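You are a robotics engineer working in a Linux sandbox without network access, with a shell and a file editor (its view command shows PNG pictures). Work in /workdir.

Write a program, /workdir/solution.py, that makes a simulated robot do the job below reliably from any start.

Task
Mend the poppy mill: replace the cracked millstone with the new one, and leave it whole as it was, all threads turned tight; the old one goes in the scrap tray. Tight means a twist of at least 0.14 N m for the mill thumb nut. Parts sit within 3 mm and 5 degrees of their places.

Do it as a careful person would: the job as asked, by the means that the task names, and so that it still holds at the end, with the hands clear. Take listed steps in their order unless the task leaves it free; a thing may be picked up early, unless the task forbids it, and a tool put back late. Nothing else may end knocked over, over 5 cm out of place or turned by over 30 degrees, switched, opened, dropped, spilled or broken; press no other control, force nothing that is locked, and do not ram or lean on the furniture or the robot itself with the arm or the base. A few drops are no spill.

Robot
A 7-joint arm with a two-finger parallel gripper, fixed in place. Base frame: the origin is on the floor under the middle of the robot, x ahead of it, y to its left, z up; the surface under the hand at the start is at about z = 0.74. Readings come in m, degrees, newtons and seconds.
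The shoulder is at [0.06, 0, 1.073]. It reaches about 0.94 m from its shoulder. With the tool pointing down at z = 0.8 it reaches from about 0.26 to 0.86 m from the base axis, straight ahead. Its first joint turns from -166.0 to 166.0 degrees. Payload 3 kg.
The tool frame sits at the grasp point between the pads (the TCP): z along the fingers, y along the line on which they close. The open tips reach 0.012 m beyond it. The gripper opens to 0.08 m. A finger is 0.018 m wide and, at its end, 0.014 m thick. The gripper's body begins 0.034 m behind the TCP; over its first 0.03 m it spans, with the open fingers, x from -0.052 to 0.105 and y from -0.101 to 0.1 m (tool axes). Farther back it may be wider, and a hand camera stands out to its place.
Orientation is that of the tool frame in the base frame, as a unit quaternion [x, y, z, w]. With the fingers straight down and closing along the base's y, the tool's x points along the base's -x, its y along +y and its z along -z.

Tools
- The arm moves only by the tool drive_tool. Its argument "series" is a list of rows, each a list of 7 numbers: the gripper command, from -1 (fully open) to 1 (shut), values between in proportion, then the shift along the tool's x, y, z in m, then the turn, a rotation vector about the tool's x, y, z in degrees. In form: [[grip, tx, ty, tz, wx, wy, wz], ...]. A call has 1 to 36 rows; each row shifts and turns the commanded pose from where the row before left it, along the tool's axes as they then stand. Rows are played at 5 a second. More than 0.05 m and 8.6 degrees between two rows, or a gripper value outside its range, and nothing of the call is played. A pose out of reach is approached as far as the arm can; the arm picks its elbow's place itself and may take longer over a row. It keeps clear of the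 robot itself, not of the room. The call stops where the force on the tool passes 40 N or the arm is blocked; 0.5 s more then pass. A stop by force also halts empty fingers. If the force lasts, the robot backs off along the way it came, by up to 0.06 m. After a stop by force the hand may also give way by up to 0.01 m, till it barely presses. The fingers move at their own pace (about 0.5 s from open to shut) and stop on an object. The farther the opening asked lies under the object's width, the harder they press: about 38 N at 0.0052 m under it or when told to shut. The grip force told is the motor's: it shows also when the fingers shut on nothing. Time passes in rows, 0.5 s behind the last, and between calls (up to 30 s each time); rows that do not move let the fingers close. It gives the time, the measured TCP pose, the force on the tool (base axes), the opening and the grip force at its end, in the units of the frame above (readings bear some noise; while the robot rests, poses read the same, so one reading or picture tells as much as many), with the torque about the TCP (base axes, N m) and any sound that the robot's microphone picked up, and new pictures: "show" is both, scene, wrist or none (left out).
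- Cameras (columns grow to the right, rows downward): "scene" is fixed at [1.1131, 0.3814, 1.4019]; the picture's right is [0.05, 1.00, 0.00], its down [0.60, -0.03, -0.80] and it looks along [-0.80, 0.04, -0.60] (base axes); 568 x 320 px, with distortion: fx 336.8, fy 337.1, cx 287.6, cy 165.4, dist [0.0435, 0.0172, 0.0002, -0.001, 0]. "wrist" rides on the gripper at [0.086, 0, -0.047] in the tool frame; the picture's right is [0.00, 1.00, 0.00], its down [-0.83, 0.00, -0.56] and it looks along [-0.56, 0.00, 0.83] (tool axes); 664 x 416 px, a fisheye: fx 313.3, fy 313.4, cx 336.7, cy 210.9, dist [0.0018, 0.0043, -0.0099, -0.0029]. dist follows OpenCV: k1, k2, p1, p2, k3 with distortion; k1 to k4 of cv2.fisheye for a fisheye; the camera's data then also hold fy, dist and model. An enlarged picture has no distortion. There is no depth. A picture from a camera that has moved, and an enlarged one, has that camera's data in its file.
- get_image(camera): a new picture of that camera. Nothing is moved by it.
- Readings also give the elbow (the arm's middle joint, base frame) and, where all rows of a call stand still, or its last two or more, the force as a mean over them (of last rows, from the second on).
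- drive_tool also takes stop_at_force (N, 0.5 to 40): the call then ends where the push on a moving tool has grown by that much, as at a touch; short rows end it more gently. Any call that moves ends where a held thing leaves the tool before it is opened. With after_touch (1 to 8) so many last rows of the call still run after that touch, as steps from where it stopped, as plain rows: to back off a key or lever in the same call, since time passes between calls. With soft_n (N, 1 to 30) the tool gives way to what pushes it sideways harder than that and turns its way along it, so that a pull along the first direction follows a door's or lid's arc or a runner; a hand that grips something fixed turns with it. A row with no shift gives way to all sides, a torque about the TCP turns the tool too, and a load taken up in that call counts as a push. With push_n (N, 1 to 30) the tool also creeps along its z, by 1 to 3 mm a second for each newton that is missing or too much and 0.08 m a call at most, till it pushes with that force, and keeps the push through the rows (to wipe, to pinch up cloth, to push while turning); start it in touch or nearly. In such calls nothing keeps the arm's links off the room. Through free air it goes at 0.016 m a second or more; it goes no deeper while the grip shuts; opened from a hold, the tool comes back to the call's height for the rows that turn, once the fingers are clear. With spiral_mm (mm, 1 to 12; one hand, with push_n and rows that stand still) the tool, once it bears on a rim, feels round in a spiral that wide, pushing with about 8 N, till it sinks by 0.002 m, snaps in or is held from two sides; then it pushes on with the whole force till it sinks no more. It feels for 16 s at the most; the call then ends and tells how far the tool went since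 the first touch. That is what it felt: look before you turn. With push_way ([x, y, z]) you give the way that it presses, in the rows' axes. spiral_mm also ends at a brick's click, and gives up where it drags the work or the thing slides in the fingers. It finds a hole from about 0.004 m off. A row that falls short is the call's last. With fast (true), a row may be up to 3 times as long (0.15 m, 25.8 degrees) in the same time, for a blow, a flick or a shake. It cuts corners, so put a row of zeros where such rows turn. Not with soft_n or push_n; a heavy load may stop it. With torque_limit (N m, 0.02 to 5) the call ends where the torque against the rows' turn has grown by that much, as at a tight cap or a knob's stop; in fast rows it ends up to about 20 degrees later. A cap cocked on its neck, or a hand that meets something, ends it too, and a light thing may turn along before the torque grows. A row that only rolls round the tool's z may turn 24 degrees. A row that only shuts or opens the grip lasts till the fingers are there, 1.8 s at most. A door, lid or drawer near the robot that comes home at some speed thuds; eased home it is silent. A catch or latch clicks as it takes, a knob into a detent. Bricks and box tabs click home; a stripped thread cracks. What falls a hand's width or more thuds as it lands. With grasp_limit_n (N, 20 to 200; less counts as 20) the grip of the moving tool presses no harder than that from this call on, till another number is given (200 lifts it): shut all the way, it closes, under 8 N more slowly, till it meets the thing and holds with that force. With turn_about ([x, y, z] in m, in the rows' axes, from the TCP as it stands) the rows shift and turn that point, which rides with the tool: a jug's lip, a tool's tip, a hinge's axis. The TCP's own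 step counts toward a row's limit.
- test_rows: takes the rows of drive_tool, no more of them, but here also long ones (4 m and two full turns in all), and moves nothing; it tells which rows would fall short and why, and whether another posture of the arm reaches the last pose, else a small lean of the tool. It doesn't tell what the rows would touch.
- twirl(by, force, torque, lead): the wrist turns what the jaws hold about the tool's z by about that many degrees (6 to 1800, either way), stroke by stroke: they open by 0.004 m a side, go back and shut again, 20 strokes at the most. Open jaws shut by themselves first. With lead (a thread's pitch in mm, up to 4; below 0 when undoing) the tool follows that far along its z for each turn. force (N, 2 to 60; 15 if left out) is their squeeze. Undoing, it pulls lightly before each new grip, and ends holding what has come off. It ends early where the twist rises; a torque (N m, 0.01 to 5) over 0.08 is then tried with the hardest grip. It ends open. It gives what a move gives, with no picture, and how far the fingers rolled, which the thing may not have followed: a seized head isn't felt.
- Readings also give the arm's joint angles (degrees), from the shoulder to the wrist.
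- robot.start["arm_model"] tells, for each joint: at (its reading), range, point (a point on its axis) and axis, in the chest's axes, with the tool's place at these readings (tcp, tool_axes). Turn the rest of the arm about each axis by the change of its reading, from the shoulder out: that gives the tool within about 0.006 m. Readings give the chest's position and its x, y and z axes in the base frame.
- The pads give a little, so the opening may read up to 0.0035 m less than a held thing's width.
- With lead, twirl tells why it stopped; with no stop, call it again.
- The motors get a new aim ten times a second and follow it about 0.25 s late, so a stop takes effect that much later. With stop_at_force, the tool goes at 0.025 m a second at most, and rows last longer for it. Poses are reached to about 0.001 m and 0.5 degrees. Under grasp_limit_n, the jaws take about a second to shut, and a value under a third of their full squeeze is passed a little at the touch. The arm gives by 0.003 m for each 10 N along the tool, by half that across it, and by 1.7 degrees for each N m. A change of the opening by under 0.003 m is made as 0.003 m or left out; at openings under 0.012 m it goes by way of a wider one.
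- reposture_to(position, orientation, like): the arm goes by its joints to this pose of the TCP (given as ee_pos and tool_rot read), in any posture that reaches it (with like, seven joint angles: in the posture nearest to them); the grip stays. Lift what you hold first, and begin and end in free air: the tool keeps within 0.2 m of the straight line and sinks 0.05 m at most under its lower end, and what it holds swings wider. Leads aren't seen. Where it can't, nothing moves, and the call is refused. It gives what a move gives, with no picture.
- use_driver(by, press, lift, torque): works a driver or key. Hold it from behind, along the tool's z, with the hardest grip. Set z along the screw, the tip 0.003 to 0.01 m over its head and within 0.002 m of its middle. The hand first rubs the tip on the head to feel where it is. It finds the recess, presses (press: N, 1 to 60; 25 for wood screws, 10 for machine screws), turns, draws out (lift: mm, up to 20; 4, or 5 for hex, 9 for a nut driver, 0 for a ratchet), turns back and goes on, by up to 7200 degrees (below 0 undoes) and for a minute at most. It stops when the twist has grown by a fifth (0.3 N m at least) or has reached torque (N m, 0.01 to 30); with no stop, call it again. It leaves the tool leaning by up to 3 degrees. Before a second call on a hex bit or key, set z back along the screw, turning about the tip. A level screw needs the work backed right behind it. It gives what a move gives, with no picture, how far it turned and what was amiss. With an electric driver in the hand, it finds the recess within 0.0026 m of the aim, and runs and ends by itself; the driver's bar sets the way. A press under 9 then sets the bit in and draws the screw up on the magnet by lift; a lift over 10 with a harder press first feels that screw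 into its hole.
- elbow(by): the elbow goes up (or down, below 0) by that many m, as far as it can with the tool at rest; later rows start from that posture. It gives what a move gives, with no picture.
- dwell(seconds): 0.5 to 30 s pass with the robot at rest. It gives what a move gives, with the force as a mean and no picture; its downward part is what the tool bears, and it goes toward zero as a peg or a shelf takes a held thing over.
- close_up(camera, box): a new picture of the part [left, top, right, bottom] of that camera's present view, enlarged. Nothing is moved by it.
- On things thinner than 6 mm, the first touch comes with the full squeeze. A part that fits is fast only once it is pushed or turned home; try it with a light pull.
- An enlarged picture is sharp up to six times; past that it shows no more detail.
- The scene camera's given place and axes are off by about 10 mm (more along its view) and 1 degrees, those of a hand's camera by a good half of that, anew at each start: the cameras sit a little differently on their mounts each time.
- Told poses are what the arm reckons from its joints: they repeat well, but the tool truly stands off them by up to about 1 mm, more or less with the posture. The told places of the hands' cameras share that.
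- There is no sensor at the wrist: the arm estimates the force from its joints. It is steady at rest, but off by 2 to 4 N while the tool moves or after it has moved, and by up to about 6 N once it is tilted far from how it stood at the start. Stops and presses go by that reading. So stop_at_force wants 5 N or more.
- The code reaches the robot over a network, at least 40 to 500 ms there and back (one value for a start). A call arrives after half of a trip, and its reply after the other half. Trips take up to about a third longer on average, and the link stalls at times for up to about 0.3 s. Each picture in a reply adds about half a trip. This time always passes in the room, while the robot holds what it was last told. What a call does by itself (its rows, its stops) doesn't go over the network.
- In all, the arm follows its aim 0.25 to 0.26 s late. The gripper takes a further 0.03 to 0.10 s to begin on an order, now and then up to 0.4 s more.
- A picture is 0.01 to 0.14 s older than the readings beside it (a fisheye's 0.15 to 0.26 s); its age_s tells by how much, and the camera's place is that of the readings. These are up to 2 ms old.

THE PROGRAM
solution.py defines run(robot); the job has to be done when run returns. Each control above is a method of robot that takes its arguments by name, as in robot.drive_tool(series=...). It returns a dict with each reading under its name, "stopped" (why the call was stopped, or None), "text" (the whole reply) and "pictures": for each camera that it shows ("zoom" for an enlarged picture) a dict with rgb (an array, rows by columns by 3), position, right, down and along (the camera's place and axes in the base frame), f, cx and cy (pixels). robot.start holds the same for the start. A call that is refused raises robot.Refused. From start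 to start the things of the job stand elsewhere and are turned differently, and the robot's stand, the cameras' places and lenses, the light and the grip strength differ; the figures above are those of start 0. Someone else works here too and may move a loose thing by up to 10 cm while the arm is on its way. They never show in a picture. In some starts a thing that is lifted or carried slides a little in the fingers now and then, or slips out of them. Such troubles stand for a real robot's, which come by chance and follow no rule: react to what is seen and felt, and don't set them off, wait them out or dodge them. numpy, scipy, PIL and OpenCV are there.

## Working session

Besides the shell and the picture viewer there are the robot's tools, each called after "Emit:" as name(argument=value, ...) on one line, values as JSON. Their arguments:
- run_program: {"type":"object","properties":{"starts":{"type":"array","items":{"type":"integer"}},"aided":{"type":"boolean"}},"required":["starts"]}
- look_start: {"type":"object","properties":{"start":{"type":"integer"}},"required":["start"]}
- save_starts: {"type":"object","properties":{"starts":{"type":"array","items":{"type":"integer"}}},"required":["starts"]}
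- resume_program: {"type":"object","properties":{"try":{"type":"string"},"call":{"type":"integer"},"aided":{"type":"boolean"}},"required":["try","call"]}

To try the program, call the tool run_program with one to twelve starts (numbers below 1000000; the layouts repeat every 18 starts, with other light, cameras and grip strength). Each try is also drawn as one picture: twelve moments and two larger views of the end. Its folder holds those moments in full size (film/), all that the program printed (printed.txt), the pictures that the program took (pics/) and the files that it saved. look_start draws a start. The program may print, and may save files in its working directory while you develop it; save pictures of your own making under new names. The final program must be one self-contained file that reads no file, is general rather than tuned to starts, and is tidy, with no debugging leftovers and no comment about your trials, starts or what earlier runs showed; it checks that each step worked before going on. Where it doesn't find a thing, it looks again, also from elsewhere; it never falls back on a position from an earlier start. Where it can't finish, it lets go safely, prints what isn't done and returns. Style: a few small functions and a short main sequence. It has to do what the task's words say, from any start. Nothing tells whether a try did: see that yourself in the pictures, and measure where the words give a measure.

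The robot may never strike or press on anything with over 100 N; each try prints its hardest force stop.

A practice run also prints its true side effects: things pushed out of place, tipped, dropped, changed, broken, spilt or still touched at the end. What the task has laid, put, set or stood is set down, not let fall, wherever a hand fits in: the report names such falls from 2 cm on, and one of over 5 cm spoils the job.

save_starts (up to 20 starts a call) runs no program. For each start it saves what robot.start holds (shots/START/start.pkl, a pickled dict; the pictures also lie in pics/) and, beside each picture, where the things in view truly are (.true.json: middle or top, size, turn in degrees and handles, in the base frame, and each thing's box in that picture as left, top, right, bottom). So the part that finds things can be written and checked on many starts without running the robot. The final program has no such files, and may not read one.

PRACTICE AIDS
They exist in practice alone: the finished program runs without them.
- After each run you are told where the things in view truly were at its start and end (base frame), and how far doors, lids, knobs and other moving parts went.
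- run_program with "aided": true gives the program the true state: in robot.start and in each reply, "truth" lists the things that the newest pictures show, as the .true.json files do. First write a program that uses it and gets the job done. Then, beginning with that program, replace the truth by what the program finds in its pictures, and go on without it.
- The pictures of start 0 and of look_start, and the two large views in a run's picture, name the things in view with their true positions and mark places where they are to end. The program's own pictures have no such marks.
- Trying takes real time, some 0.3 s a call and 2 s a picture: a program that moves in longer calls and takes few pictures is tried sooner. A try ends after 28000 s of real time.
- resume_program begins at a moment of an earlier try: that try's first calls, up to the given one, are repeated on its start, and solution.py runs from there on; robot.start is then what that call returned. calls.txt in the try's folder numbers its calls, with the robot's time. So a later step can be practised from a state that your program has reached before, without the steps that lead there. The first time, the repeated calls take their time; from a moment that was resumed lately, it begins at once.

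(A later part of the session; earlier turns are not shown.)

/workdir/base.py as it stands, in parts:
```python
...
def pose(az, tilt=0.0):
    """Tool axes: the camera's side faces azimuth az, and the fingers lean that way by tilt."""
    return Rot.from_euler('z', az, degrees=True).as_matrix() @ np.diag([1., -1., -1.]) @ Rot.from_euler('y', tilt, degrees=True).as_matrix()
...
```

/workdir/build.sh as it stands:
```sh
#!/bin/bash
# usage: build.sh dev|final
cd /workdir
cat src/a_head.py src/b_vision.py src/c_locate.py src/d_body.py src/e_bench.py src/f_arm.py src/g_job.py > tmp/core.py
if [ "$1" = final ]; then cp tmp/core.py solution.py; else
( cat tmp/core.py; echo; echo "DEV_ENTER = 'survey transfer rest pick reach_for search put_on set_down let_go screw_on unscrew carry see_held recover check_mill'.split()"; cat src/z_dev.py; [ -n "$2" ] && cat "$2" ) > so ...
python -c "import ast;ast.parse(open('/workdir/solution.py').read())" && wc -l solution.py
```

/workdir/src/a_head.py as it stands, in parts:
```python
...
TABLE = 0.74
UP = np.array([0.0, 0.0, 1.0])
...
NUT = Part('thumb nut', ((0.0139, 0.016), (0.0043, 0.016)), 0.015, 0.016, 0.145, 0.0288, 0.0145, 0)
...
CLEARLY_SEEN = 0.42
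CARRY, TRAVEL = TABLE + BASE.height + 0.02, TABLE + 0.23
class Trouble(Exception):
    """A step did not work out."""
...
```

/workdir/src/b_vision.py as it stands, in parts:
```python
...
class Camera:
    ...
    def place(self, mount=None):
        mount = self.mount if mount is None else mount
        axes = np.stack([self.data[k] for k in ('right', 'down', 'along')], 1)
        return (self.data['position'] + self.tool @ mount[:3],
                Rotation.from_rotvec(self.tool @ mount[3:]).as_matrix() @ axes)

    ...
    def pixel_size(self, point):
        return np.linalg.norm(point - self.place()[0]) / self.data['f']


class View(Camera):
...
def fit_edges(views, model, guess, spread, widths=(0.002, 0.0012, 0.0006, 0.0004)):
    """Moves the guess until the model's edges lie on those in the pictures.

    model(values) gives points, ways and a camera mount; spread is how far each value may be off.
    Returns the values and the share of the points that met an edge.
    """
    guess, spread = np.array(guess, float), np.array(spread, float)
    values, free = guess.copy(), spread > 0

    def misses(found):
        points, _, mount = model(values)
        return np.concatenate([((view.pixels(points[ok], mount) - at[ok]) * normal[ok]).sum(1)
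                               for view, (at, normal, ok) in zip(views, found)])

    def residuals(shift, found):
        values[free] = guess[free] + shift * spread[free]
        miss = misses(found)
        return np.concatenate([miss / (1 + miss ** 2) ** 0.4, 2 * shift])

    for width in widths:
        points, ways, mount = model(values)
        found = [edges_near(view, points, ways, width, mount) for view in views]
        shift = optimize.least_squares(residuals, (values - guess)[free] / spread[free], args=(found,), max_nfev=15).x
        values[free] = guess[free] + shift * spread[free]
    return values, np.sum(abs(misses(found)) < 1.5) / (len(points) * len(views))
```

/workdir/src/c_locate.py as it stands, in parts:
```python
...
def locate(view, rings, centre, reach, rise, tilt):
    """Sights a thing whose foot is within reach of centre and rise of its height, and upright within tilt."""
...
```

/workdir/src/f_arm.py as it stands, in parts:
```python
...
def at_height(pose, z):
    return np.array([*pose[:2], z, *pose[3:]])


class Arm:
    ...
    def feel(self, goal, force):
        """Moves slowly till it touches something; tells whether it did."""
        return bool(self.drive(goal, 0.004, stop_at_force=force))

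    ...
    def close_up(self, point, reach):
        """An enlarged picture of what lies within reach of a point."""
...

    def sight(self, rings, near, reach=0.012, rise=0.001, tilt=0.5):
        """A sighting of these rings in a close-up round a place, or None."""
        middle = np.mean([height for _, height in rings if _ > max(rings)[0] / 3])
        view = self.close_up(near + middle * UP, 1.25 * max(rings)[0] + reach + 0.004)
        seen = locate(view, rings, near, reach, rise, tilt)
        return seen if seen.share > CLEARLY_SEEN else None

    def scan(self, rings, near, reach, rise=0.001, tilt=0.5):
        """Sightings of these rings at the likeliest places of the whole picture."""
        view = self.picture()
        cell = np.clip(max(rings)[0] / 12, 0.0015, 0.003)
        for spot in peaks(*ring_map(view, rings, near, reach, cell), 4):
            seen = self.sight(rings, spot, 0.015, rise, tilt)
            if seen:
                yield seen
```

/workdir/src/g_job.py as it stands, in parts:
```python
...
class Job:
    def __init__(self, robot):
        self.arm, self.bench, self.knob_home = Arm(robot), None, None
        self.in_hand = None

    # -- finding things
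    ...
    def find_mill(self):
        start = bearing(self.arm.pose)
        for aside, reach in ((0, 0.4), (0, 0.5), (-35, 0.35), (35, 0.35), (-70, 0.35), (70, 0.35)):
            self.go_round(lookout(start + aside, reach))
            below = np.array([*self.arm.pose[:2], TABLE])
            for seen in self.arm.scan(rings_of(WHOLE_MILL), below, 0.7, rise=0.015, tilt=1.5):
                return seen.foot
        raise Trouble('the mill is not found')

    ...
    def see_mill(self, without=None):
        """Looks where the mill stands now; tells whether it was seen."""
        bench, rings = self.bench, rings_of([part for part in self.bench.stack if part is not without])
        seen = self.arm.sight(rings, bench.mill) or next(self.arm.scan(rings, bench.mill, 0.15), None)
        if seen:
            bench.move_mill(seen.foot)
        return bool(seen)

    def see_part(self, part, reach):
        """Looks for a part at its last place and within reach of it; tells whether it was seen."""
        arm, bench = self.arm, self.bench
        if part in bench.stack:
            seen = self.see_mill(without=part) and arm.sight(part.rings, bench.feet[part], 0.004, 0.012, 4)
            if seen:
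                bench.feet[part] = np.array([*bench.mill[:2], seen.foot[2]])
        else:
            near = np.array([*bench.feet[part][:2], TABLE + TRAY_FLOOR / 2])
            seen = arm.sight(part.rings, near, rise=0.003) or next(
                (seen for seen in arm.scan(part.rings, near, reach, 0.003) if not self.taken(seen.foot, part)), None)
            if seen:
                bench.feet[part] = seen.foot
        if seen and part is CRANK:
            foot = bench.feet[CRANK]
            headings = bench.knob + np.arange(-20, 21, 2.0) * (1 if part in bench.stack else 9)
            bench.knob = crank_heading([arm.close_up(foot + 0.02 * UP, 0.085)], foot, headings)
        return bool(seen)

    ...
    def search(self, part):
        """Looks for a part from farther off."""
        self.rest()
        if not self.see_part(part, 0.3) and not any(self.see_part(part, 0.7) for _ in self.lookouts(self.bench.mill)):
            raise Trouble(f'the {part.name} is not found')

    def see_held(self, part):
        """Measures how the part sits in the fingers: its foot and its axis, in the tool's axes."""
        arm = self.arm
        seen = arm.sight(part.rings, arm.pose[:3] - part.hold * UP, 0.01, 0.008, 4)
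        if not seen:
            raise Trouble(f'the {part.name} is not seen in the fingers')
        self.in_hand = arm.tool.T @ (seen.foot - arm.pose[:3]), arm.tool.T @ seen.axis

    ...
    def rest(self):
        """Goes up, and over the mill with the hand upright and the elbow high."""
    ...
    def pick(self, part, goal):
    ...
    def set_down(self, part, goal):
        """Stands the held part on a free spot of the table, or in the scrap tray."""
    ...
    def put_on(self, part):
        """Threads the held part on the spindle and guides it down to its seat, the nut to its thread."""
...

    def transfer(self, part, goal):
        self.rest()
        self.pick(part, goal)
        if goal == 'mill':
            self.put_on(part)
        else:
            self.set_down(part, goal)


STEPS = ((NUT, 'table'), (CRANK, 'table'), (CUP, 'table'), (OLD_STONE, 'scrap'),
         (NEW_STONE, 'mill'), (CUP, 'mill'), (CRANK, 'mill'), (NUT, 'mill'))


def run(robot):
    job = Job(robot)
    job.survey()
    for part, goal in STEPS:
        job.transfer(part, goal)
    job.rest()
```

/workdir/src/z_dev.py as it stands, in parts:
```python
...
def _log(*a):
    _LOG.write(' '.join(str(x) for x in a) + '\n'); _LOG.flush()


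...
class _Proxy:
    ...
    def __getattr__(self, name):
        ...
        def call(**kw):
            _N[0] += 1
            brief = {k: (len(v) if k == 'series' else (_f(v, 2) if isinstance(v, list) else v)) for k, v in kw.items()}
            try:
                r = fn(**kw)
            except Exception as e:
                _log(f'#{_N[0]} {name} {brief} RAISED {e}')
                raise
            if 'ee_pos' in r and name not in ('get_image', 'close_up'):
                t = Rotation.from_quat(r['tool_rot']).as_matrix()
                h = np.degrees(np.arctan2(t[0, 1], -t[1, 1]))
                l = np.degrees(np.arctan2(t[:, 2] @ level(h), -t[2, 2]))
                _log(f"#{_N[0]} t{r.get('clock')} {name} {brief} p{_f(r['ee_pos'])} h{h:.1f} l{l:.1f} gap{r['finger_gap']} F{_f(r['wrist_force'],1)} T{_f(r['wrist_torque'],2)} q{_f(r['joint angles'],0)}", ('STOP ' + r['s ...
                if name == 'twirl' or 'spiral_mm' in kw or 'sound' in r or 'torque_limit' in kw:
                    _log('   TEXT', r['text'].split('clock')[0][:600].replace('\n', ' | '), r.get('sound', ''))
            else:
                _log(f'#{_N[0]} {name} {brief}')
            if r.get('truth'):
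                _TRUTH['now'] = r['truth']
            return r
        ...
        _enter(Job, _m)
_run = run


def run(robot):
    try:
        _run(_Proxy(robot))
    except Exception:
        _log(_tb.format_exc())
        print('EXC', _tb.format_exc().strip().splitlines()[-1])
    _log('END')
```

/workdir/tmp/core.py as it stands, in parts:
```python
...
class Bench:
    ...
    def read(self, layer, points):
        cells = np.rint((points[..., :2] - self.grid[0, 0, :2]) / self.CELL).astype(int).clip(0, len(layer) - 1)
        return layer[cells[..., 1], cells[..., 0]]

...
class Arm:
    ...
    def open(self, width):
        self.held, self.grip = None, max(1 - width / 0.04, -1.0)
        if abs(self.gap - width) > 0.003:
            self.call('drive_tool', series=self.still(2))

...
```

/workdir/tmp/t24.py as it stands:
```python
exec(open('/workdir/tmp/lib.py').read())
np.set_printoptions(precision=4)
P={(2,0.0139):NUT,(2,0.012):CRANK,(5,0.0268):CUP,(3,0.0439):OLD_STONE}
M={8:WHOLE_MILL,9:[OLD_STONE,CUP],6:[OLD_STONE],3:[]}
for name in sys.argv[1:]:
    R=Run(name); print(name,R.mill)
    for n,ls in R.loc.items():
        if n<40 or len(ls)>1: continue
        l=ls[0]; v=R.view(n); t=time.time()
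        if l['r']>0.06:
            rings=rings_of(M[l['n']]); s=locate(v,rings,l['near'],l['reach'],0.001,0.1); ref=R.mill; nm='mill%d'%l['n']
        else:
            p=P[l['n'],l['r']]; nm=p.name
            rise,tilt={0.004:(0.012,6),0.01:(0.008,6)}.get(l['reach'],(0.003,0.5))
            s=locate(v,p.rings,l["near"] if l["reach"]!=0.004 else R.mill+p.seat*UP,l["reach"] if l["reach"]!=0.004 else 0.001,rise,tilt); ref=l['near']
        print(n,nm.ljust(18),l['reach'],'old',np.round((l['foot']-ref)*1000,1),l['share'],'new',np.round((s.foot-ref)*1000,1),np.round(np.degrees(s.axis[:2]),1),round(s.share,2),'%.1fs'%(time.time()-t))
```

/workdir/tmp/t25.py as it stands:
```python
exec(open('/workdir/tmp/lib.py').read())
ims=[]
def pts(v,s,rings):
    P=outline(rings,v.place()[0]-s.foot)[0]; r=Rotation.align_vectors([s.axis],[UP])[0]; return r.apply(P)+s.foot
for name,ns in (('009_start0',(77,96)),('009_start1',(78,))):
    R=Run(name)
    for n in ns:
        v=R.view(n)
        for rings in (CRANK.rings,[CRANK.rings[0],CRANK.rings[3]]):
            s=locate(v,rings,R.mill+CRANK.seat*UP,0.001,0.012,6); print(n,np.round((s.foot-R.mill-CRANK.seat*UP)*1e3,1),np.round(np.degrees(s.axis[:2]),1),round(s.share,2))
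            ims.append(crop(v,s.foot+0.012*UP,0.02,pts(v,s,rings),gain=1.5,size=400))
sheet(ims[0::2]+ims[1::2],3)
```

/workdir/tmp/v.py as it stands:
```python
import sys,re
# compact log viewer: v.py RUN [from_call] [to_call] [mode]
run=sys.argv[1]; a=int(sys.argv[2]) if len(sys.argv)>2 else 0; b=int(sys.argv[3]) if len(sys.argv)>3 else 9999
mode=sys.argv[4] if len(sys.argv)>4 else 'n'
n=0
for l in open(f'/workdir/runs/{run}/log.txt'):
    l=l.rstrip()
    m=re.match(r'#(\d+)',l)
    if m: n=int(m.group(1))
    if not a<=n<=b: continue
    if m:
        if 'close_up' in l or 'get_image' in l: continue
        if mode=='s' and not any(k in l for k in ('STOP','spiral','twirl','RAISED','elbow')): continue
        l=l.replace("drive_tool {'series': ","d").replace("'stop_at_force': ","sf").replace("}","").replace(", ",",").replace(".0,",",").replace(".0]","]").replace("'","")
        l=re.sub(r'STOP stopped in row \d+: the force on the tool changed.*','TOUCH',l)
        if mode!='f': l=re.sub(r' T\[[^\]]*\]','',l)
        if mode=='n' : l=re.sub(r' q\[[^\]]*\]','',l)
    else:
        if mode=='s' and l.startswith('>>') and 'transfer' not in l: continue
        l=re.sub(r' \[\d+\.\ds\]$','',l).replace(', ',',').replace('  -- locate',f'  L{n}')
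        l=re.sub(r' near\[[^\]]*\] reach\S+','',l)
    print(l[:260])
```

View /workdir/tmp/a.png

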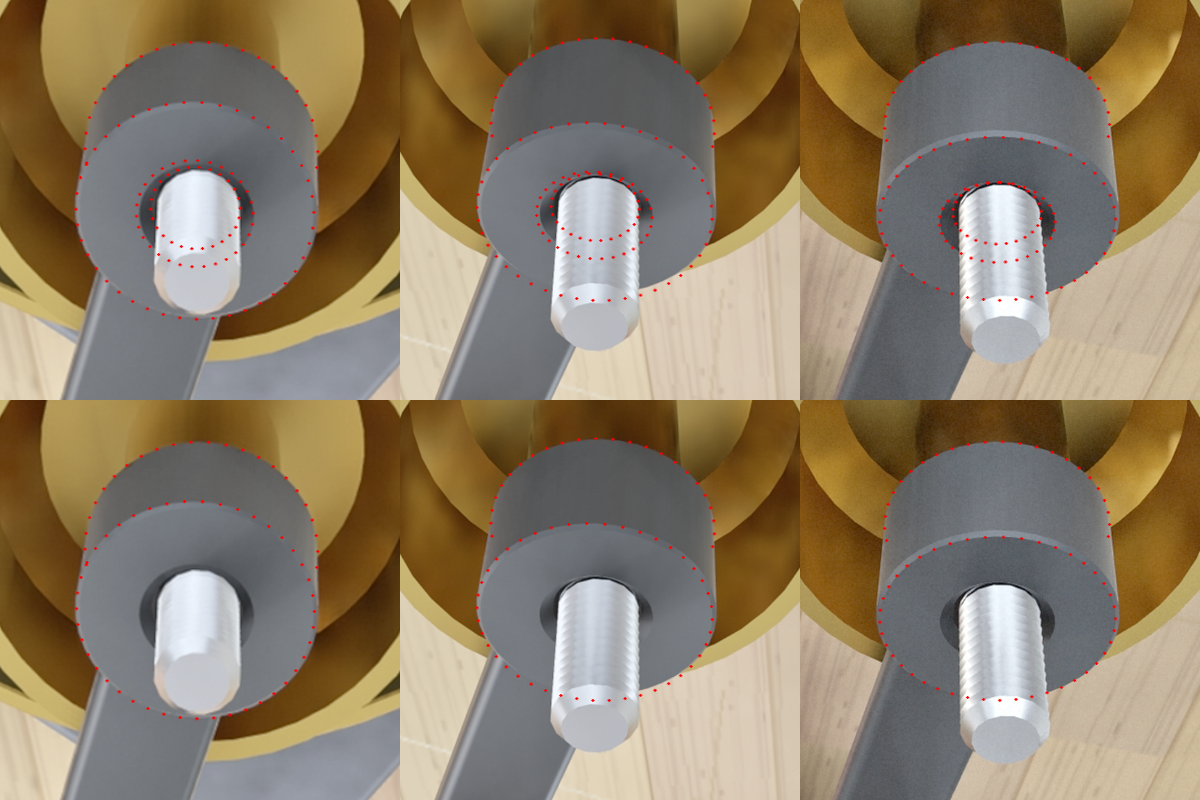

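```bash
cd /workdir && python - <<'EOF'
p='src/b_vision.py'; s=open(p).read()
s=s.replace("""    def residuals(shift, found):
        values[free] = guess[free] + shift * spread[free]
        miss = misses(found)
""","""    def residuals(shift, found, slack):
        values[free] = guess[free] + shift * spread[free]
        miss = misses(found) / slack
""")
s=s.replace("""        shift = optimize.least_squares(residuals, (values - guess)[free] / spread[free], args=(found,), max_nfev=15).x
""","""        slack = max(0.25 * width / views[0].pixel_size(points.mean(0)), 1)
        shift = optimize.least_squares(residuals, (values - guess)[free] / spread[free], args=(found, slack), max_nfev=15).x
""")
open(p,'w').write(s)
EOF
python tmp/t25.py;  python tmp/t24.py 009_start0 009_start1 | awk '!/old.* 0\.[01][0-9]* new/' | sed 's/old.*new//' | awk '{printf "%s |", $0; if (NR%2==0) print ""}' | sed 's/  */ /g'
```

```text
77 [-0.2  0.2  2.6] [ 2.2 -2.6] 0.55
77 [-0.1  0.2  2.4] [ 1.9 -2.1] 0.75
96 [-0.4  0.4  0.9] [ 2.  -1.1] 0.39
96 [-0.5  0.5  1.2] [ 1.4 -2.3] 0.57
78 [-0.4  0.2  0.2] [ 5.6 -0.1] 0.5
78 [-0.4  0.2  0.3] [ 5.5 -0.1] 0.67
009_start0 [0.2588 0.4568 0.7405] |52 thumb nut 0.01 [ 0.5 0.1 -3.3] [0.5 0.3] 0.95 0.4s |
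60 thumb nut 0.012 [ 0.3 -0.1 -0.9] [-0. -0.] 0.93 0.1s |67 mill9 0.012 [-0. 0.1 -0.2] [0.1 0. ] 0.75 0.1s |
69 mill9 0.015 [-0. 0. -0.2] [0.1 0. ] 0.73 0.1s |76 mill9 0.012 [-0.7 0.1 -0. ] [0.1 0. ] 0.78 0.1s |
77 crank 0.004 [0.5 0.1 2.6] [ 2.2 -2.6] 0.55 0.6s |81 mill9 0.012 [ 0. 0.1 -0.1] [0. 0.] 0.74 0.1s |
83 mill9 0.015 [-0.1 0.1 -0.1] [0.1 0. ] 0.73 0.1s |90 mill9 0.012 [0. 0.1 0.3] [0.1 0. ] 0.79 0.1s |
91 crank 0.004 [-0.6 0.3 4.2] [ 2.1 -2.4] 0.55 0.6s |95 mill9 0.012 [0.1 0.2 0. ] [0.1 0. ] 0.73 0.1s |
96 crank 0.004 [-0.4 0.2 6.9] [ 2. -1.1] 0.39 0.6s |111 crank 0.01 [-0.4 1. -1.1] [-0.9 4.8] 0.75 0.4s |
116 crank 0.012 [ 1.5 -4.8 -1.6] [0. 0.1] 0.83 0.2s |124 mill6 0.012 [ 0. 0.4 -0.4] [ 0. -0.] 0.79 0.1s |
125 seed cup 0.004 [ 0.2 -0. -0.1] [-0.1 0. ] 0.95 0.7s |139 seed cup 0.01 [ 0.1 -0.9 0. ] [0.4 0.5] 0.96 0.7s |
147 seed cup 0.012 [-0. 0.1 -1.3] [0. 0.] 1.0 0.3s |154 mill3 0.012 [ 0.1 0.4 -0.3] [ 0. -0.1] 0.98 0.1s |
155 cracked millstone 0.004 [ 0.1 -0.1 -0.8] [-0.3 0.2] 0.84 0.5s |167 cracked millstone 0.01 [ 0.1 -0.4 0.3] [-0.2 0.2] 0.74 0.5s |
175 cracked millstone 0.012 [-0.2 0.3 1.7] [-0.1 0.2] 0.89 0.2s |181 cracked millstone 0.012 [-1.1 1.1 2. ] [ 0. -0.] 0.87 0.1s |
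193 mill3 0.012 [ 0. 0.5 -0.2] [0. 0.] 0.73 0.1s |195 cracked millstone 0.01 [ 0. -0. -1.4] [0.3 0.2] 0.74 0.5s |
202 mill3 0.012 [ 0.1 0.6 -0. ] [ 0.1 -0. ] 0.98 0.1s |203 cracked millstone 0.004 [0. 0.2 2.4] [0.1 0.1] 0.87 0.4s |
210 seed cup 0.012 [-0.2 0.1 -1.2] [0. 0.1] 0.99 0.3s |220 mill6 0.012 [ 0.8 0.4 -0.4] [0.1 0. ] 0.78 0.1s |
222 seed cup 0.01 [ 0.1 0.5 -0.6] [0. 0.1] 0.95 0.7s |230 mill6 0.012 [-0.1 0.4 -0.2] [0. 0.1] 0.76 0.1s |
231 seed cup 0.004 [ 0.8 -0.2 1. ] [0. 0.1] 0.94 0.8s |238 crank 0.012 [ 0.2 -0.3 -1.8] [0. 0.1] 0.84 0.2s |
250 mill9 0.012 [-0.1 0.1 0. ] [ 0.1 -0. ] 0.83 0.1s |251 crank 0.01 [-0.5 0.3 0.2] [ 0.1 -0.6] 0.85 0.4s |
261 mill9 0.012 [-0.1 0.1 0. ] [ 0.1 -0. ] 0.74 0.2s |263 mill9 0.015 [-0.1 0.2 0. ] [ 0.1 -0. ] 0.74 0.2s |
009_start1 [0.363 0.5038 0.7395] |44 mill8 0.012 [-0.1 0.1 -0. ] [-0. 0.] 0.81 0.1s |
45 thumb nut 0.004 [ 0. 0.1 -0.1] [-0.1 0.1] 0.93 0.3s |62 thumb nut 0.01 [ 0.5 -0.2 -2.2] [-0.9 -0.3] 0.97 0.4s |
70 thumb nut 0.012 [ 0.1 -0.1 -1.7] [0. 0.1] 0.97 0.1s |77 mill9 0.012 [ 0.1 -0. 0.2] [-0. 0.] 0.73 0.1s |
78 crank 0.004 [-0.5 0.2 0.2] [ 5.6 -0.1] 0.5 0.6s |90 crank 0.01 [0.2 0.2 2.6] [3.4 4.3] 0.78 0.5s |
98 crank 0.012 [-4.2 -6.6 -2.7] [0.1 0.1] 0.83 0.2s |105 mill6 0.012 [-0.5 -0.3 -0.3] [0.1 0.1] 0.8 0.1s |
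106 seed cup 0.004 [0.2 0.2 0.2] [-0.1 0.2] 0.92 0.8s |120 seed cup 0.01 [-0.3 -0.7 -0.6] [ 0.3 -0. ] 0.86 0.7s |
124 seed cup 0.012 [ 0.2 -0.6 -2.2] [0.1 0.3] 1.0 0.3s |131 mill3 0.012 [-0.6 -0.2 0.1] [0.1 0.1] 0.98 0.1s |
132 cracked millstone 0.004 [-0.1 0.2 -0.5] [0.6 0.3] 0.84 0.5s |143 cracked millstone 0.01 [-0.5 -0.2 -1.1] [ 0.3 -0.1] 0.68 0.5s |
150 cracked millstone 0.012 [ 0.2 -0.3 0.7] [0.5 0.3] 0.88 0.2s |155 cracked millstone 0.012 [-2.5 4.1 0.9] [0.3 0.2] 0.92 0.2s |
163 mill3 0.012 [-0.7 0.3 0.3] [0.1 0.1] 0.82 0.1s |165 cracked millstone 0.01 [-0.1 -0.2 0.2] [-0.3 0.1] 0.68 0.5s |
173 mill3 0.012 [-0.6 -0.5 -0. ] [0.1 0.1] 0.97 0.1s |174 cracked millstone 0.004 [-0.6 -0.2 0.5] [0.4 0.2] 0.87 0.5s |
180 seed cup 0.012 [ 0.2 0.1 -2. ] [0.1 0.3] 1.0 0.3s |189 mill6 0.012 [-0.1 0.1 0.3] [-0. -0.] 0.85 0.1s |
191 seed cup 0.01 [-0. 0.5 -0.6] [0.1 0.3] 0.83 0.7s |199 mill6 0.012 [-0.6 -0.2 0.1] [-0.1 -0. ] 0.77 0.1s |
200 seed cup 0.004 [0.2 0.4 0.4] [0.1 0.3] 0.93 0.8s |206 crank 0.012 [ 0.1 -0.2 -2.5] [0. 0.1] 0.76 0.2s |
217 mill9 0.012 [-0.3 -0.2 0.4] [0.1 0.2] 0.83 0.1s |218 crank 0.01 [ 0.1 -0.4 1.5] [-0. 0.1] 0.76 0.5s |
228 mill9 0.012 [-0.2 -0. -0. ] [0.1 0.1] 0.7 0.2s |230 mill9 0.015 [-0.2 -0. 0.1] [0.1 0.2] 0.71 0.2s |
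```

```bash
cd /workdir && python - <<'EOF'
p='src/f_arm.py'; s=open(p).read()
s=s.replace("""    def sight(self, rings, near, reach=0.012, rise=0.001, tilt=0.5):
        \"\"\"A sighting of these rings in a close-up round a place, or None.\"\"\"
        middle = np.mean([height for _, height in rings if _ > max(rings)[0] / 3])
        view = self.close_up(near + middle * UP, 1.25 * max(rings)[0] + reach + 0.004)
        seen = locate(view, rings, near, reach, rise, tilt)
        return seen if seen.share > CLEARLY_SEEN else None

    def scan(self, rings, near, reach, rise=0.001, tilt=0.5):
""","""    def sight(self, rings, near, reach=0.012, rise=0.001, tilt=0.1, least=CLEARLY_SEEN):
        \"\"\"A sighting of these rings in a close-up round a place, or None.\"\"\"
        widest = max(rings)[0]
        middle = np.mean([height for radius, height in rings if radius > widest / 3])
        seen = locate(self.close_up(near + middle * UP, 1.25 * widest + reach + 0.006), rings, near, reach, rise, tilt)
        return seen if seen.share > least else None

    def scan(self, rings, near, reach, **leeway):
""")
s=s.replace("seen = self.sight(rings, spot, 0.015, rise, tilt)","seen = self.sight(rings, spot, 0.015, **leeway)")
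open(p,'w').write(s)

p='src/g_job.py'; s=open(p).read()
s=s.replace("below, 0.7, rise=0.015, tilt=1.5):","below, 0.7, rise=0.015, tilt=1.5, least=0.3):")
s=s.replace("self.in_hand = None\n","self.in_hand, self.knob_in_hand = None, 0.0\n",1)
s=s.replace("""            seen = self.see_mill(without=part) and arm.sight(part.rings, bench.feet[part], 0.004, 0.012, 4)
""","""            outer = [ring for ring in part.rings if ring[0] > 0.006 or part is NUT]
            seen = self.see_mill(without=part) and arm.sight(outer, bench.feet[part], 0.001, 0.012, 5)
""")
s=s.replace("arm.scan(part.rings, near, reach, 0.003)","arm.scan(part.rings, near, reach, rise=0.003)")
s=s.replace("arm.pose[:3] - part.hold * UP, 0.01, 0.008, 4)","arm.pose[:3] - part.hold * UP, 0.01, 0.008, 5)")
old=s[s.index("    def transfer("):s.index("STEPS =")]
new='''    def transfer(self, part, goal):
        arm, bench = self.arm, self.bench
        for _ in range(3):
            try:
                if not arm.held:
                    self.rest()
                    self.pick(part, goal)
                return self.put_on(part) if goal == 'mill' else self.set_down(part, goal)
            except Slipped as slip:
                bench.feet[part] = np.array([*slip.place[:2], TABLE])
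                arm.open(0.08)
                self.search(part)
            except Trouble:
                arm.feel(at_height(arm.pose, max(arm.pose[2], CARRY + part.hold)), 20)
        raise Trouble(f'the {part.name} is not in its place')


'''
s=s.replace(old,new)
open(p,'w').write(s)

p='src/z_dev.py'; s=open(p).read()
s=s.replace("r['text'].split('clock')[0][:600].replace('\\n', ' | ')","' | '.join(l for l in r['text'].splitlines() if not l.startswith(('clock','ee_pos','tool_rot','wrist_','finger_gap','joint','elbow','chest')))[:700]")
s=s.replace("if name == 'twirl' or 'spiral_mm' in kw or 'sound' in r or","if name == 'twirl' or 'spiral_mm' in kw or 'sound' in r['text'] or 'heard' in r['text'] or")
s=s.replace("""_run = run
""","""_run = run
_ROBOT = [None]
_init = Trouble.__init__


def _trouble(self, *a):
    _init(self, *a)
    _log('  !! TROUBLE', a)
    if isinstance(self, Slipped):
        for cam in ('scene', 'wrist'):
            r = _ROBOT[0].get_image(camera=cam)
            for t in r.get('truth') or []:
                _log('     truth', {k: v for k, v in t.items() if k not in ('box', 'size')})


Trouble.__init__ = _trouble
""")
s=s.replace("        _run(_Proxy(robot))","        _ROBOT[0] = _Proxy(robot)\n        _run(_ROBOT[0])")
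open(p,'w').write(s)
EOF
./build.sh dev
```

```text
1038 solution.py
```

Emit:
run_program(starts=[2,3,4,5], aided=true)

```text
start 2: the program ran to its end; ended at 682 s after 264 calls; force stops 0; side effects: qn nut is still touched; picture: runs/010_start2/film.png
truly, at the start (base frame, m): poppy mill middle [0.282, 0.51, 0.82], turned 9.0 degrees; new millstone middle [0.055, 0.568, 0.765], turned 4.0 degrees; brass seed cup middle [0.282, 0.51, 0.853], turned 9.0 degrees; mill crank middle [0.31, 0.525, 0.889], turned 29.0 degrees; mill thumb nut middle [0.282, 0.51, 0.893], turned 9.0 degrees; cracked millstone middle [0.282, 0.51, 0.815], turned 9.0 degrees; scrap top [0.651, 0.554, 0.744], turned -14.0 degrees
truly, at the end (base frame, m): poppy mill middle [0.282, 0.509, 0.82], turned 9.0 degrees; new millstone middle [0.282, 0.509, 0.815], turned 2.0 degrees; brass seed cup middle [0.282, 0.51, 0.853], turned 69.0 degrees; mill crank middle [0.309, 0.528, 0.888], turned 36.0 degrees; mill thumb nut middle [0.283, 0.509, 0.926], turned -155.0 degrees; cracked millstone middle [0.661, 0.553, 0.765], turned 9.0 degrees; scrap top [0.651, 0.554, 0.744], turned -14.0 degrees; small wooden tray middle [0.055, 0.568, 0.746], turned 4.0 degrees; poppy mill leaflet middle [0.283, 0.863, 0.873], turned -17.0 degrees; scrap tray middle [0.651, 0.554, 0.751], turned -14.0 degrees
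truly, parts that move: sliding patio door slides from 0 (shut) to 950 (open) mm: 950 at the start, 950 to 950 on the way, 950 at the end
EXC <run_path>.Trouble: the thumb nut is not in its place

start 3: the program ran to its end; ended at 693 s after 258 calls; force stops 0; side effects: qn nut is still touched; picture: runs/010_start3/film.png
truly, at the start (base frame, m): poppy mill middle [0.601, 0.2, 0.82], turned -41.0 degrees; new millstone middle [0.361, 0.413, 0.765], turned -10.0 degrees; brass seed cup middle [0.601, 0.2, 0.853], turned -41.0 degrees; mill crank middle [0.631, 0.188, 0.889], turned -21.0 degrees; mill thumb nut middle [0.601, 0.2, 0.893], turned -41.0 degrees; cracked millstone middle [0.601, 0.2, 0.815], turned -41.0 degrees; scrap top [0.778, -0.013, 0.744], turned -43.0 degrees; small wooden tray middle [0.361, 0.413, 0.746], turned -10.0 degrees
truly, at the end (base frame, m): poppy mill middle [0.601, 0.2, 0.82], turned -41.0 degrees; new millstone middle [0.602, 0.199, 0.815], turned -10.0 degrees; brass seed cup middle [0.601, 0.2, 0.853], turned -81.0 degrees; mill crank middle [0.63, 0.185, 0.888], turned -27.0 degrees; mill thumb nut middle [0.601, 0.2, 0.927], turned -149.0 degrees; cracked millstone middle [0.774, -0.012, 0.765], turned -41.0 degrees; scrap top [0.778, -0.013, 0.744], turned -43.0 degrees; poppy mill leaflet middle [0.788, 0.355, 0.873], turned -46.0 degrees; scrap tray middle [0.778, -0.013, 0.751], turned -43.0 degrees; small wooden tray middle [0.361, 0.413, 0.746], turned -10.0 degrees
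truly, parts that move: sliding patio door slides from 0 (shut) to 950 (open) mm: 950 at the start, 950 to 950 on the way, 950 at the end
EXC <run_path>.Trouble: the thumb nut is not in its place

start 4: the program ran to its end; ended at 662 s after 269 calls; force stops 0; side effects: qn nut is still touched; picture: runs/010_start4/film.png
truly, at the start (base frame, m): poppy mill middle [0.627, 0.19, 0.82], turned -106.0 degrees; new millstone middle [0.399, 0.433, 0.765], turned -13.0 degrees; brass seed cup middle [0.627, 0.19, 0.853], turned -106.0 degrees; mill crank middle [0.63, 0.157, 0.889], turned -86.0 degrees; mill thumb nut middle [0.627, 0.19, 0.893], turned -106.0 degrees; cracked millstone middle [0.627, 0.19, 0.815], turned -106.0 degrees; scrap top [0.865, 0.04, 0.744], turned -45.0 degrees; small wooden tray middle [0.399, 0.433, 0.746], turned -13.0 degrees
truly, at the end (base frame, m): poppy mill middle [0.627, 0.19, 0.82], turned -106.0 degrees; new millstone middle [0.628, 0.19, 0.815], turned -10.0 degrees; brass seed cup middle [0.627, 0.19, 0.853], turned -153.0 degrees; mill crank middle [0.621, 0.158, 0.888], turned -101.0 degrees; mill thumb nut middle [0.628, 0.189, 0.927], turned -46.0 degrees; cracked millstone middle [0.86, 0.041, 0.765], turned -146.0 degrees; scrap top [0.865, 0.04, 0.744], turned -45.0 degrees; poppy mill leaflet middle [0.884, 0.327, 0.873], turned -45.0 degrees; scrap tray middle [0.865, 0.04, 0.751], turned -45.0 degrees; small wooden tray middle [0.399, 0.433, 0.746], turned -13.0 degrees
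truly, parts that move: sliding patio door slides from 0 (shut) to 950 (open) mm: 950 at the start, 950 to 950 on the way, 950 at the end
EXC <run_path>.Trouble: the thumb nut is not in its place

start 5: the program ran to its end; ended at 665 s after 270 calls; force stops 0; side effects: qn nut is still touched; picture: runs/010_start5/film.png
truly, at the start (base frame, m): poppy mill middle [0.432, 0.513, 0.82], turned -12.0 degrees; new millstone middle [0.253, 0.738, 0.765], turned -21.0 degrees; brass seed cup middle [0.432, 0.513, 0.853], turned -12.0 degrees; mill crank middle [0.464, 0.517, 0.889], turned 8.0 degrees; mill thumb nut middle [0.432, 0.513, 0.893], turned -12.0 degrees; cracked millstone middle [0.432, 0.513, 0.815], turned -12.0 degrees; scrap top [0.667, 0.204, 0.744], turned -42.0 degrees
truly, at the end (base frame, m): poppy mill middle [0.432, 0.513, 0.82], turned -12.0 degrees; new millstone middle [0.432, 0.513, 0.815], turned -20.0 degrees; brass seed cup middle [0.432, 0.513, 0.853], turned 72.0 degrees; mill crank middle [0.464, 0.52, 0.888], turned 14.0 degrees; mill thumb nut middle [0.431, 0.511, 0.924], turned 159.0 degrees; cracked millstone middle [0.667, 0.204, 0.765], turned -13.0 degrees; scrap top [0.667, 0.204, 0.744], turned -42.0 degrees; small wooden tray middle [0.253, 0.738, 0.746], turned -21.0 degrees; poppy mill leaflet middle [0.796, 0.613, 0.873], turned -58.0 degrees; scrap tray middle [0.667, 0.204, 0.751], turned -42.0 degrees
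truly, parts that move: sliding patio door slides from 0 (shut) to 950 (open) mm: 950 at the start, 950 to 950 on the way, 950 at the end
EXC <run_path>.Trouble: the thumb nut is not in its place
```

```bash
cd /workdir; for i in 2 3 4 5; do echo "== $i"; grep -n "TROUBLE\|truth" runs/010_start$i/log.txt | cut -c1-160; done; N=$(grep -B3 ">> put_on thumb" runs/010_start3/log.txt | grep -o "^#[0-9]*" | head -1 | tr -d '#'); python tmp/v.py 010_start3 $N $((N+16)) f
```

```text
== 2
373:  !! TROUBLE ('the thumb nut does not go on the spindle',)
385:  !! TROUBLE ('the thumb nut does not go on the spindle',)
396:  !! TROUBLE ('the thumb nut does not go on the spindle',)
398:  !! TROUBLE ('the thumb nut is not in its place',)
== 3
365:  !! TROUBLE ('the thumb nut does not go on the spindle',)
376:  !! TROUBLE ('the thumb nut does not go on the spindle',)
390:  !! TROUBLE ('the thumb nut does not go on the spindle',)
392:  !! TROUBLE ('the thumb nut is not in its place',)
== 4
305:  !! TROUBLE ('the crank is not seen in the fingers',)
347:  !! TROUBLE ('the thumb nut slipped out of the fingers',)
349:     truth {'name': 'poppy mill', 'centre': [0.627, 0.19, 0.82], 'yaw': -106.0, 'tilt': 0, 'foot_top_z': [0.74, 0.901]}
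350:     truth {'name': 'new millstone', 'centre': [0.628, 0.19, 0.815], 'yaw': -10.0, 'tilt': 0, 'foot_top_z': [0.794, 0.836]}
351:     truth {'name': 'brass seed cup', 'centre': [0.627, 0.19, 0.853], 'yaw': -153.0, 'tilt': 0, 'foot_top_z': [0.836, 0.87]}
352:     truth {'name': 'mill crank', 'centre': [0.621, 0.158, 0.888], 'yaw': -102.0, 'tilt': 6, 'foot_top_z': [0.864, 0.912]}
353:     truth {'name': 'mill thumb nut', 'centre': [0.431, 0.276, 0.748], 'yaw': -142.0, 'tilt': 0, 'foot_top_z': [0.74, 0.756]}
354:     truth {'name': 'cracked millstone', 'centre': [0.86, 0.041, 0.765], 'yaw': -146.0, 'tilt': 0, 'foot_top_z': [0.744, 0.786]}
355:     truth {'name': 'scrap', 'top': [0.865, 0.04, 0.744], 'yaw': -45.0}
356:     truth {'name': 'small wooden tray', 'centre': [0.399, 0.433, 0.746], 'yaw': -13.0, 'tilt': 0, 'foot_top_z': [0.74, 0.752]}
357:     truth {'name': 'poppy mill leaflet', 'centre': [0.884, 0.327, 0.873], 'yaw': -45.0, 'tilt': 0, 'foot_top_z': [0.74, 1.005]}
359:     truth {'name': 'poppy mill', 'centre': [0.627, 0.19, 0.82], 'yaw': -106.0, 'tilt': 0, 'foot_top_z': [0.74, 0.901]}
360:     truth {'name': 'new millstone', 'centre': [0.628, 0.19, 0.815], 'yaw': -10.0, 'tilt': 0, 'foot_top_z': [0.794, 0.836]}
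361:     truth {'name': 'brass seed cup', 'centre': [0.627, 0.19, 0.853], 'yaw': -153.0, 'tilt': 0, 'foot_top_z': [0.836, 0.87]}
362:     truth {'name': 'mill crank', 'centre': [0.621, 0.158, 0.888], 'yaw': -102.0, 'tilt': 6, 'foot_top_z': [0.864, 0.912]}
363:     truth {'name': 'mill thumb nut', 'centre': [0.431, 0.276, 0.748], 'yaw': -142.0, 'tilt': 0, 'foot_top_z': [0.74, 0.756]}
364:     truth {'name': 'cracked millstone', 'centre': [0.86, 0.041, 0.765], 'yaw': -146.0, 'tilt': 0, 'foot_top_z': [0.744, 0.786]}
365:     truth {'name': 'scrap', 'top': [0.865, 0.04, 0.744], 'yaw': -45.0}
366:     truth {'name': 'small wooden tray', 'centre': [0.399, 0.433, 0.746], 'yaw': -13.0, 'tilt': 0, 'foot_top_z': [0.74, 0.752]}
367:     truth {'name': 'poppy mill leaflet', 'centre': [0.884, 0.327, 0.873], 'yaw': -45.0, 'tilt': 0, 'foot_top_z': [0.74, 1.005]}
416:  !! TROUBLE ('the thumb nut does not go on the spindle',)
430:  !! TROUBLE ('the thumb nut does not go on the spindle',)
432:  !! TROUBLE ('the thumb nut is not in its place',)
== 5
368:  !! TROUBLE ('the thumb nut does not go on the spindle',)
383:  !! TROUBLE ('the thumb nut does not go on the spindle',)
400:  !! TROUBLE ('the thumb nut does not go on the spindle',)
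402:  !! TROUBLE ('the thumb nut is not in its place',)
#234 t657.6 d3 p[0.5656,0.0058,0.7548] h-124.3 l0.1 gap0.0508 F[-0.2,1.5,-0.4] T[-0.01,-0.05,-0.01] q[1,30,-0,134,-0,16,-55]
#235 t658.9 d2 p[0.5656,0.0059,0.7548] h-124.3 l0.1 gap0.0294 F[-0.7,1.6,2.5] T[0,-0.02,-0.02] q[1,30,-0,134,-0,16,-55]
#236 t661.5 d10 p[0.5657,0.0061,0.9357] h-124.3 l0.1 gap0.0294 F[-0.8,2.8,-0.2] T[-0.16,-0.12,-0.05] q[0,4,0,135,-0,40,-55]
>> put_on thumb nut
>> carry thumb nut mill
#237 t664.2 d10 p[0.6024,0.1995,0.9352] h-64.6 l-0.2 gap0.0294 F[0.7,0.5,0.3] T[-0.04,0.03,-0.11] q[8,15,13,120,-4,45,-92]
  L238 n10 r0.0688 -> [0.6014,0.1994,0.7402] ax[-0.1,0.0] share 0.62
>> see_held thumb nut
  L239 n2 r0.0139 -> [0.6026,0.1991,0.9207] ax[0.2,-0.2] share 0.93
#240 t666.8 d4 p[0.601,0.1995,0.9193] h-64.1 l-0.3 gap0.0294 F[1.3,-0.2,-1.2] T[-0.03,0.04,-0.02] q[8,17,12,121,-5,43,-92]
#241 t668.0 d3 p[0.6009,0.2002,0.9181] h-64.1 l0.2 gap0.0294 F[-0.6,-0.9,0.1] T[0.06,-0.18,0.07] q[8,17,12,121,-6,43,-92]
#242 t669.3 d3 p[0.6011,0.2005,0.9191] h-64.6 l0.2 gap0.0294 F[-0.7,1.4,1.7] T[-0.07,-0.16,0.02] q[8,17,12,121,-6,43,-91]
#243 t670.6 d3 p[0.6011,0.1992,0.9191] h-64.1 l-0.2 gap0.0294 F[1.3,1.6,1.9] T[-0.14,0.04,-0.03] q[8,17,12,121,-5,43,-92]
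#244 t672.5 d6,sf8 p[0.6013,0.1997,0.9069] h-64.1 l-0.2 gap0.029 F[0.1,1.2,2.8] T[0.08,-0.15,0] q[8,18,12,121,-5,41,-92]
  !! TROUBLE ('the thumb nut does not go on the spindle',)
#245 t675.1 d10,sf20 p[0.6013,0.1993,0.9342] h-64.1 l-0.2 gap0.029 F[1.1,2,0.3] T[-0.11,-0.06,-0.01] q[8,15,13,121,-4,45,-93]
>> put_on thumb nut
>> carry thumb nut mill
  L246 n10 r0.0688 -> [0.6015,0.1997,0.74] ax[-0.1,-0.0] share 0.63
>> see_held thumb nut
  L247 n2 r0.0139 -> [0.6018,0.199,0.9196] ax[-0.1,0.1] share 0.96
#248 t677.8 d4 p[0.6012,0.2001,0.9199] h-64.1 l-0.2 gap0.029 F[-0.1,0.6,-0.1] T[0.05,-0.1,0] q[8,17,13,121,-5,43,-92]
#249 t679.6 d6,sf8 p[0.6011,0.1997,0.907] h-64.1 l-0.2 gap0.029 F[0.8,-0.8,3.8] T[-0.06,0.09,0.07] q[8,18,12,121,-6,41,-92]
  !! TROUBLE ('the thumb nut does not go on the spindle',)
#250 t682.3 d10,sf20 p[0.601,0.1998,0.9347] h-64.1 l-0.2 gap0.029 F[-0.5,0.1,-0.1] T[0.07,-0.12,0.05] q[8,15,13,121,-4,45,-93]
>> put_on thumb nut
>> carry thumb nut mill
```

```bash
cd /workdir && sed -n '292,346p' runs/010_start4/log.txt | grep -v "close_up\|get_image" | sed "s/drive_tool {'series': /d/; s/ T\[[^]]*\]//; s/ q\[[^]]*\]//; s/, /,/g" | cut -c1-150; grep -h "crank_heading\|>> transfer crank\|>> put_on crank" runs/010_start[2345]/log.txt | tr '\n' ' ' | sed 's/\[0..s\]//g; s/-- crank_heading//g'
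```

```text
#193 t550.6 d3} p[0.6421,-0.0033,0.7559] h142.6 l0.0 gap0.0456 F[-0.2,-1.0,1.6] 
#194 t551.9 d3} p[0.6417,-0.0045,0.756] h142.7 l-0.2 gap0.0456 F[0.2,0.7,1.0] 
#195 t553.1 d3} p[0.6417,-0.004,0.756] h142.6 l0.0 gap0.0456 F[0.5,-0.6,0.4] 
#196 t554.4 d2} p[0.6417,-0.004,0.7559] h142.6 l0.0 gap0.023 F[0.5,-0.5,0.8] 
#197 t557.1 d10} p[0.6412,-0.0048,0.9366] h142.6 l0.0 gap0.0218 F[-0.4,-0.2,0.0] 
>> put_on crank
>> carry crank mill
#198 t559.9 d10} p[0.627,0.1907,0.9362] h102.3 l0.2 gap0.0218 F[-0.1,-0.3,0.1] 
  -- locate n9 r0.0688 near[0.6271,0.1909,0.7404] reach0.012 -> [0.6268,0.191,0.7403] ax[0.0,0.0] share 0.84 [0.1s]
>> see_held crank
  -- locate n4 r0.012 near[0.627,0.1907,0.9207] reach0.01 -> [0.6265,0.1927,0.9218] ax[1.7,-9.1] share 0.40 [0.5s]
  !! TROUBLE ('the crank is not seen in the fingers',)
#201 t562.4 d3,'stop_at_force': 20} p[0.6268,0.191,0.937] h102.3 l0.2 gap0.0218 F[-0.4,-0.3,-0.4] 
>> put_on crank
>> carry crank mill
  -- locate n9 r0.0688 near[0.6268,0.191,0.7404] reach0.012 -> [0.6272,0.1907,0.7405] ax[0.0,0.0] share 0.84 [0.1s]
>> see_held crank
  -- locate n4 r0.012 near[0.6268,0.191,0.9215] reach0.01 -> [0.6269,0.1921,0.9211] ax[3.1,-15.0] share 0.72 [0.6s]
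#204 t565.3 d4} p[0.6265,0.1941,0.9201] h102.1 l-15.4 gap0.0218 F[-0.6,0.3,-0.4] 
#205 t566.6 d3} p[0.6264,0.194,0.92] h102.1 l-15.4 gap0.0218 F[-0.6,0.3,-0.3] 
#206 t567.9 d3} p[0.6256,0.1936,0.9198] h102.5 l-15.4 gap0.0218 F[-1.0,1.2,0.9] 
#207 t569.1 d3} p[0.6266,0.1941,0.9208] h102.5 l-15.4 gap0.0218 F[-1.4,0.3,0.1] 
#208 t572.1 d13,'stop_at_force': 8} p[0.6265,0.1933,0.8859] h102.3 l-15.3 gap0.0218 F[-0.8,-0.8,2.2] STOP stopped in row 12: the force on the tool cha
>> let_go crank
#209 t573.4 d2} p[0.6265,0.1933,0.8859] h102.3 l-15.3 gap0.0458 F[-0.6,0.3,1.5] 
#210 t577.1 d15,'stop_at_force': 15} p[0.6265,0.1938,0.9372] h102.3 l-15.3 gap0.0458 F[-0.5,0.9,-1.5] 
  -- locate n9 r0.0688 near[0.6272,0.1907,0.7404] reach0.012 -> [0.6269,0.1907,0.7402] ax[0.0,0.0] share 0.69 [0.1s]
  -- locate n2 r0.012 near[0.6269,0.1907,0.8703] reach0.001 -> [0.6272,0.191,0.8713] ax[-0.6,-5.7] share 0.79 [0.4s]
  -- crank_heading 258.22352675472297 [0.1s]
>> transfer thumb nut mill
>> rest
#214 t580.0 d3} p[0.6265,0.1934,0.9698] h102.3 l-15.3 gap0.0458 F[-0.1,0.2,0.3] 
#215 t581.5 d4} p[0.6265,0.1914,1.0201] h102.3 l-0.2 gap0.0458 F[-0.7,0.5,0.1] 
#216 t582.5 elbow {'by': 0.2} p[0.6264,0.1914,1.02] h102.3 l-0.2 gap0.0458 F[-0.7,0.3,0.1] 
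>> pick thumb nut mill
>> reach_for thumb nut mill
#217 t584.0 d2} p[0.6265,0.1914,1.02] h102.3 l0.3 gap0.0509 F[-0.2,0.4,0.5] 
#218 t587.1 d12} p[0.4376,0.2601,0.9692] h174.3 l-0.1 gap0.0509 F[0.3,1.0,0.2] 
#219 t589.0 d6} p[0.4378,0.2609,0.8152] h174.3 l-0.2 gap0.0509 F[-0.3,0.5,2.0] 
  -- locate n2 r0.0139 near[0.4374,0.2606,0.742] reach0.012 -> [0.4376,0.2608,0.7405] ax[0.0,-0.0] share 0.95 [0.1s]
#221 t593.7 d18,'stop_at_force': 10} p[0.4383,0.2611,0.7549] h174.3 l0.2 gap0.0509 F[0.1,0.1,2.3] 
#222 t595.0 d3} p[0.4371,0.2608,0.7549] h174.3 l-0.2 gap0.0509 F[0.0,0.1,1.5] 
#223 t596.3 d3} p[0.4372,0.2608,0.7549] h174.3 l0.2 gap0.0509 F[-0.5,0.0,1.2] 
#224 t597.6 d3} p[0.4385,0.2604,0.7547] h174.3 l0.2 gap0.0509 F[-1.0,0.2,0.1] 
#225 t598.9 d3} p[0.4372,0.2609,0.7549] h174.8 l-0.2 gap0.0509 F[-0.4,0.9,0.4] 
#226 t600.1 d2} p[0.4372,0.2609,0.7549] h174.8 l-0.2 gap0.0291 F[-0.1,1.2,0.3] 
#227 t601.6 d10} p[0.4369,0.2612,0.8599] h174.8 l-0.5 gap0.0 F[0.8,0.0,0.3] STOP stopped in row 5: the held thing left the tool; the commanded pose is
   29.140782191050604  >> transfer crank table    30.139531088662324     174.36990219260912  >> transfer crank mill    174.3032936743046  >> put_on crank    35.39628701423499     339.12930111690804  >> transfer crank table    338.32237601087246     300.5995433995674  >> transfer crank mill    300.6328890948103  >> put_on crank    333.8719123931236     273.9308092946322  >> transfer crank table    273.6521545034786     314.57966489111567  >> transfer crank mill    314.2193866985241  >> put_on crank >> put_on crank    258.22352675472297     8.107672657734728  >> transfer crank table    9.570043837509758     133.41315413571465  >> transfer crank mill    133.63841820734402  >> put_on crank    12.438978688287776  
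```

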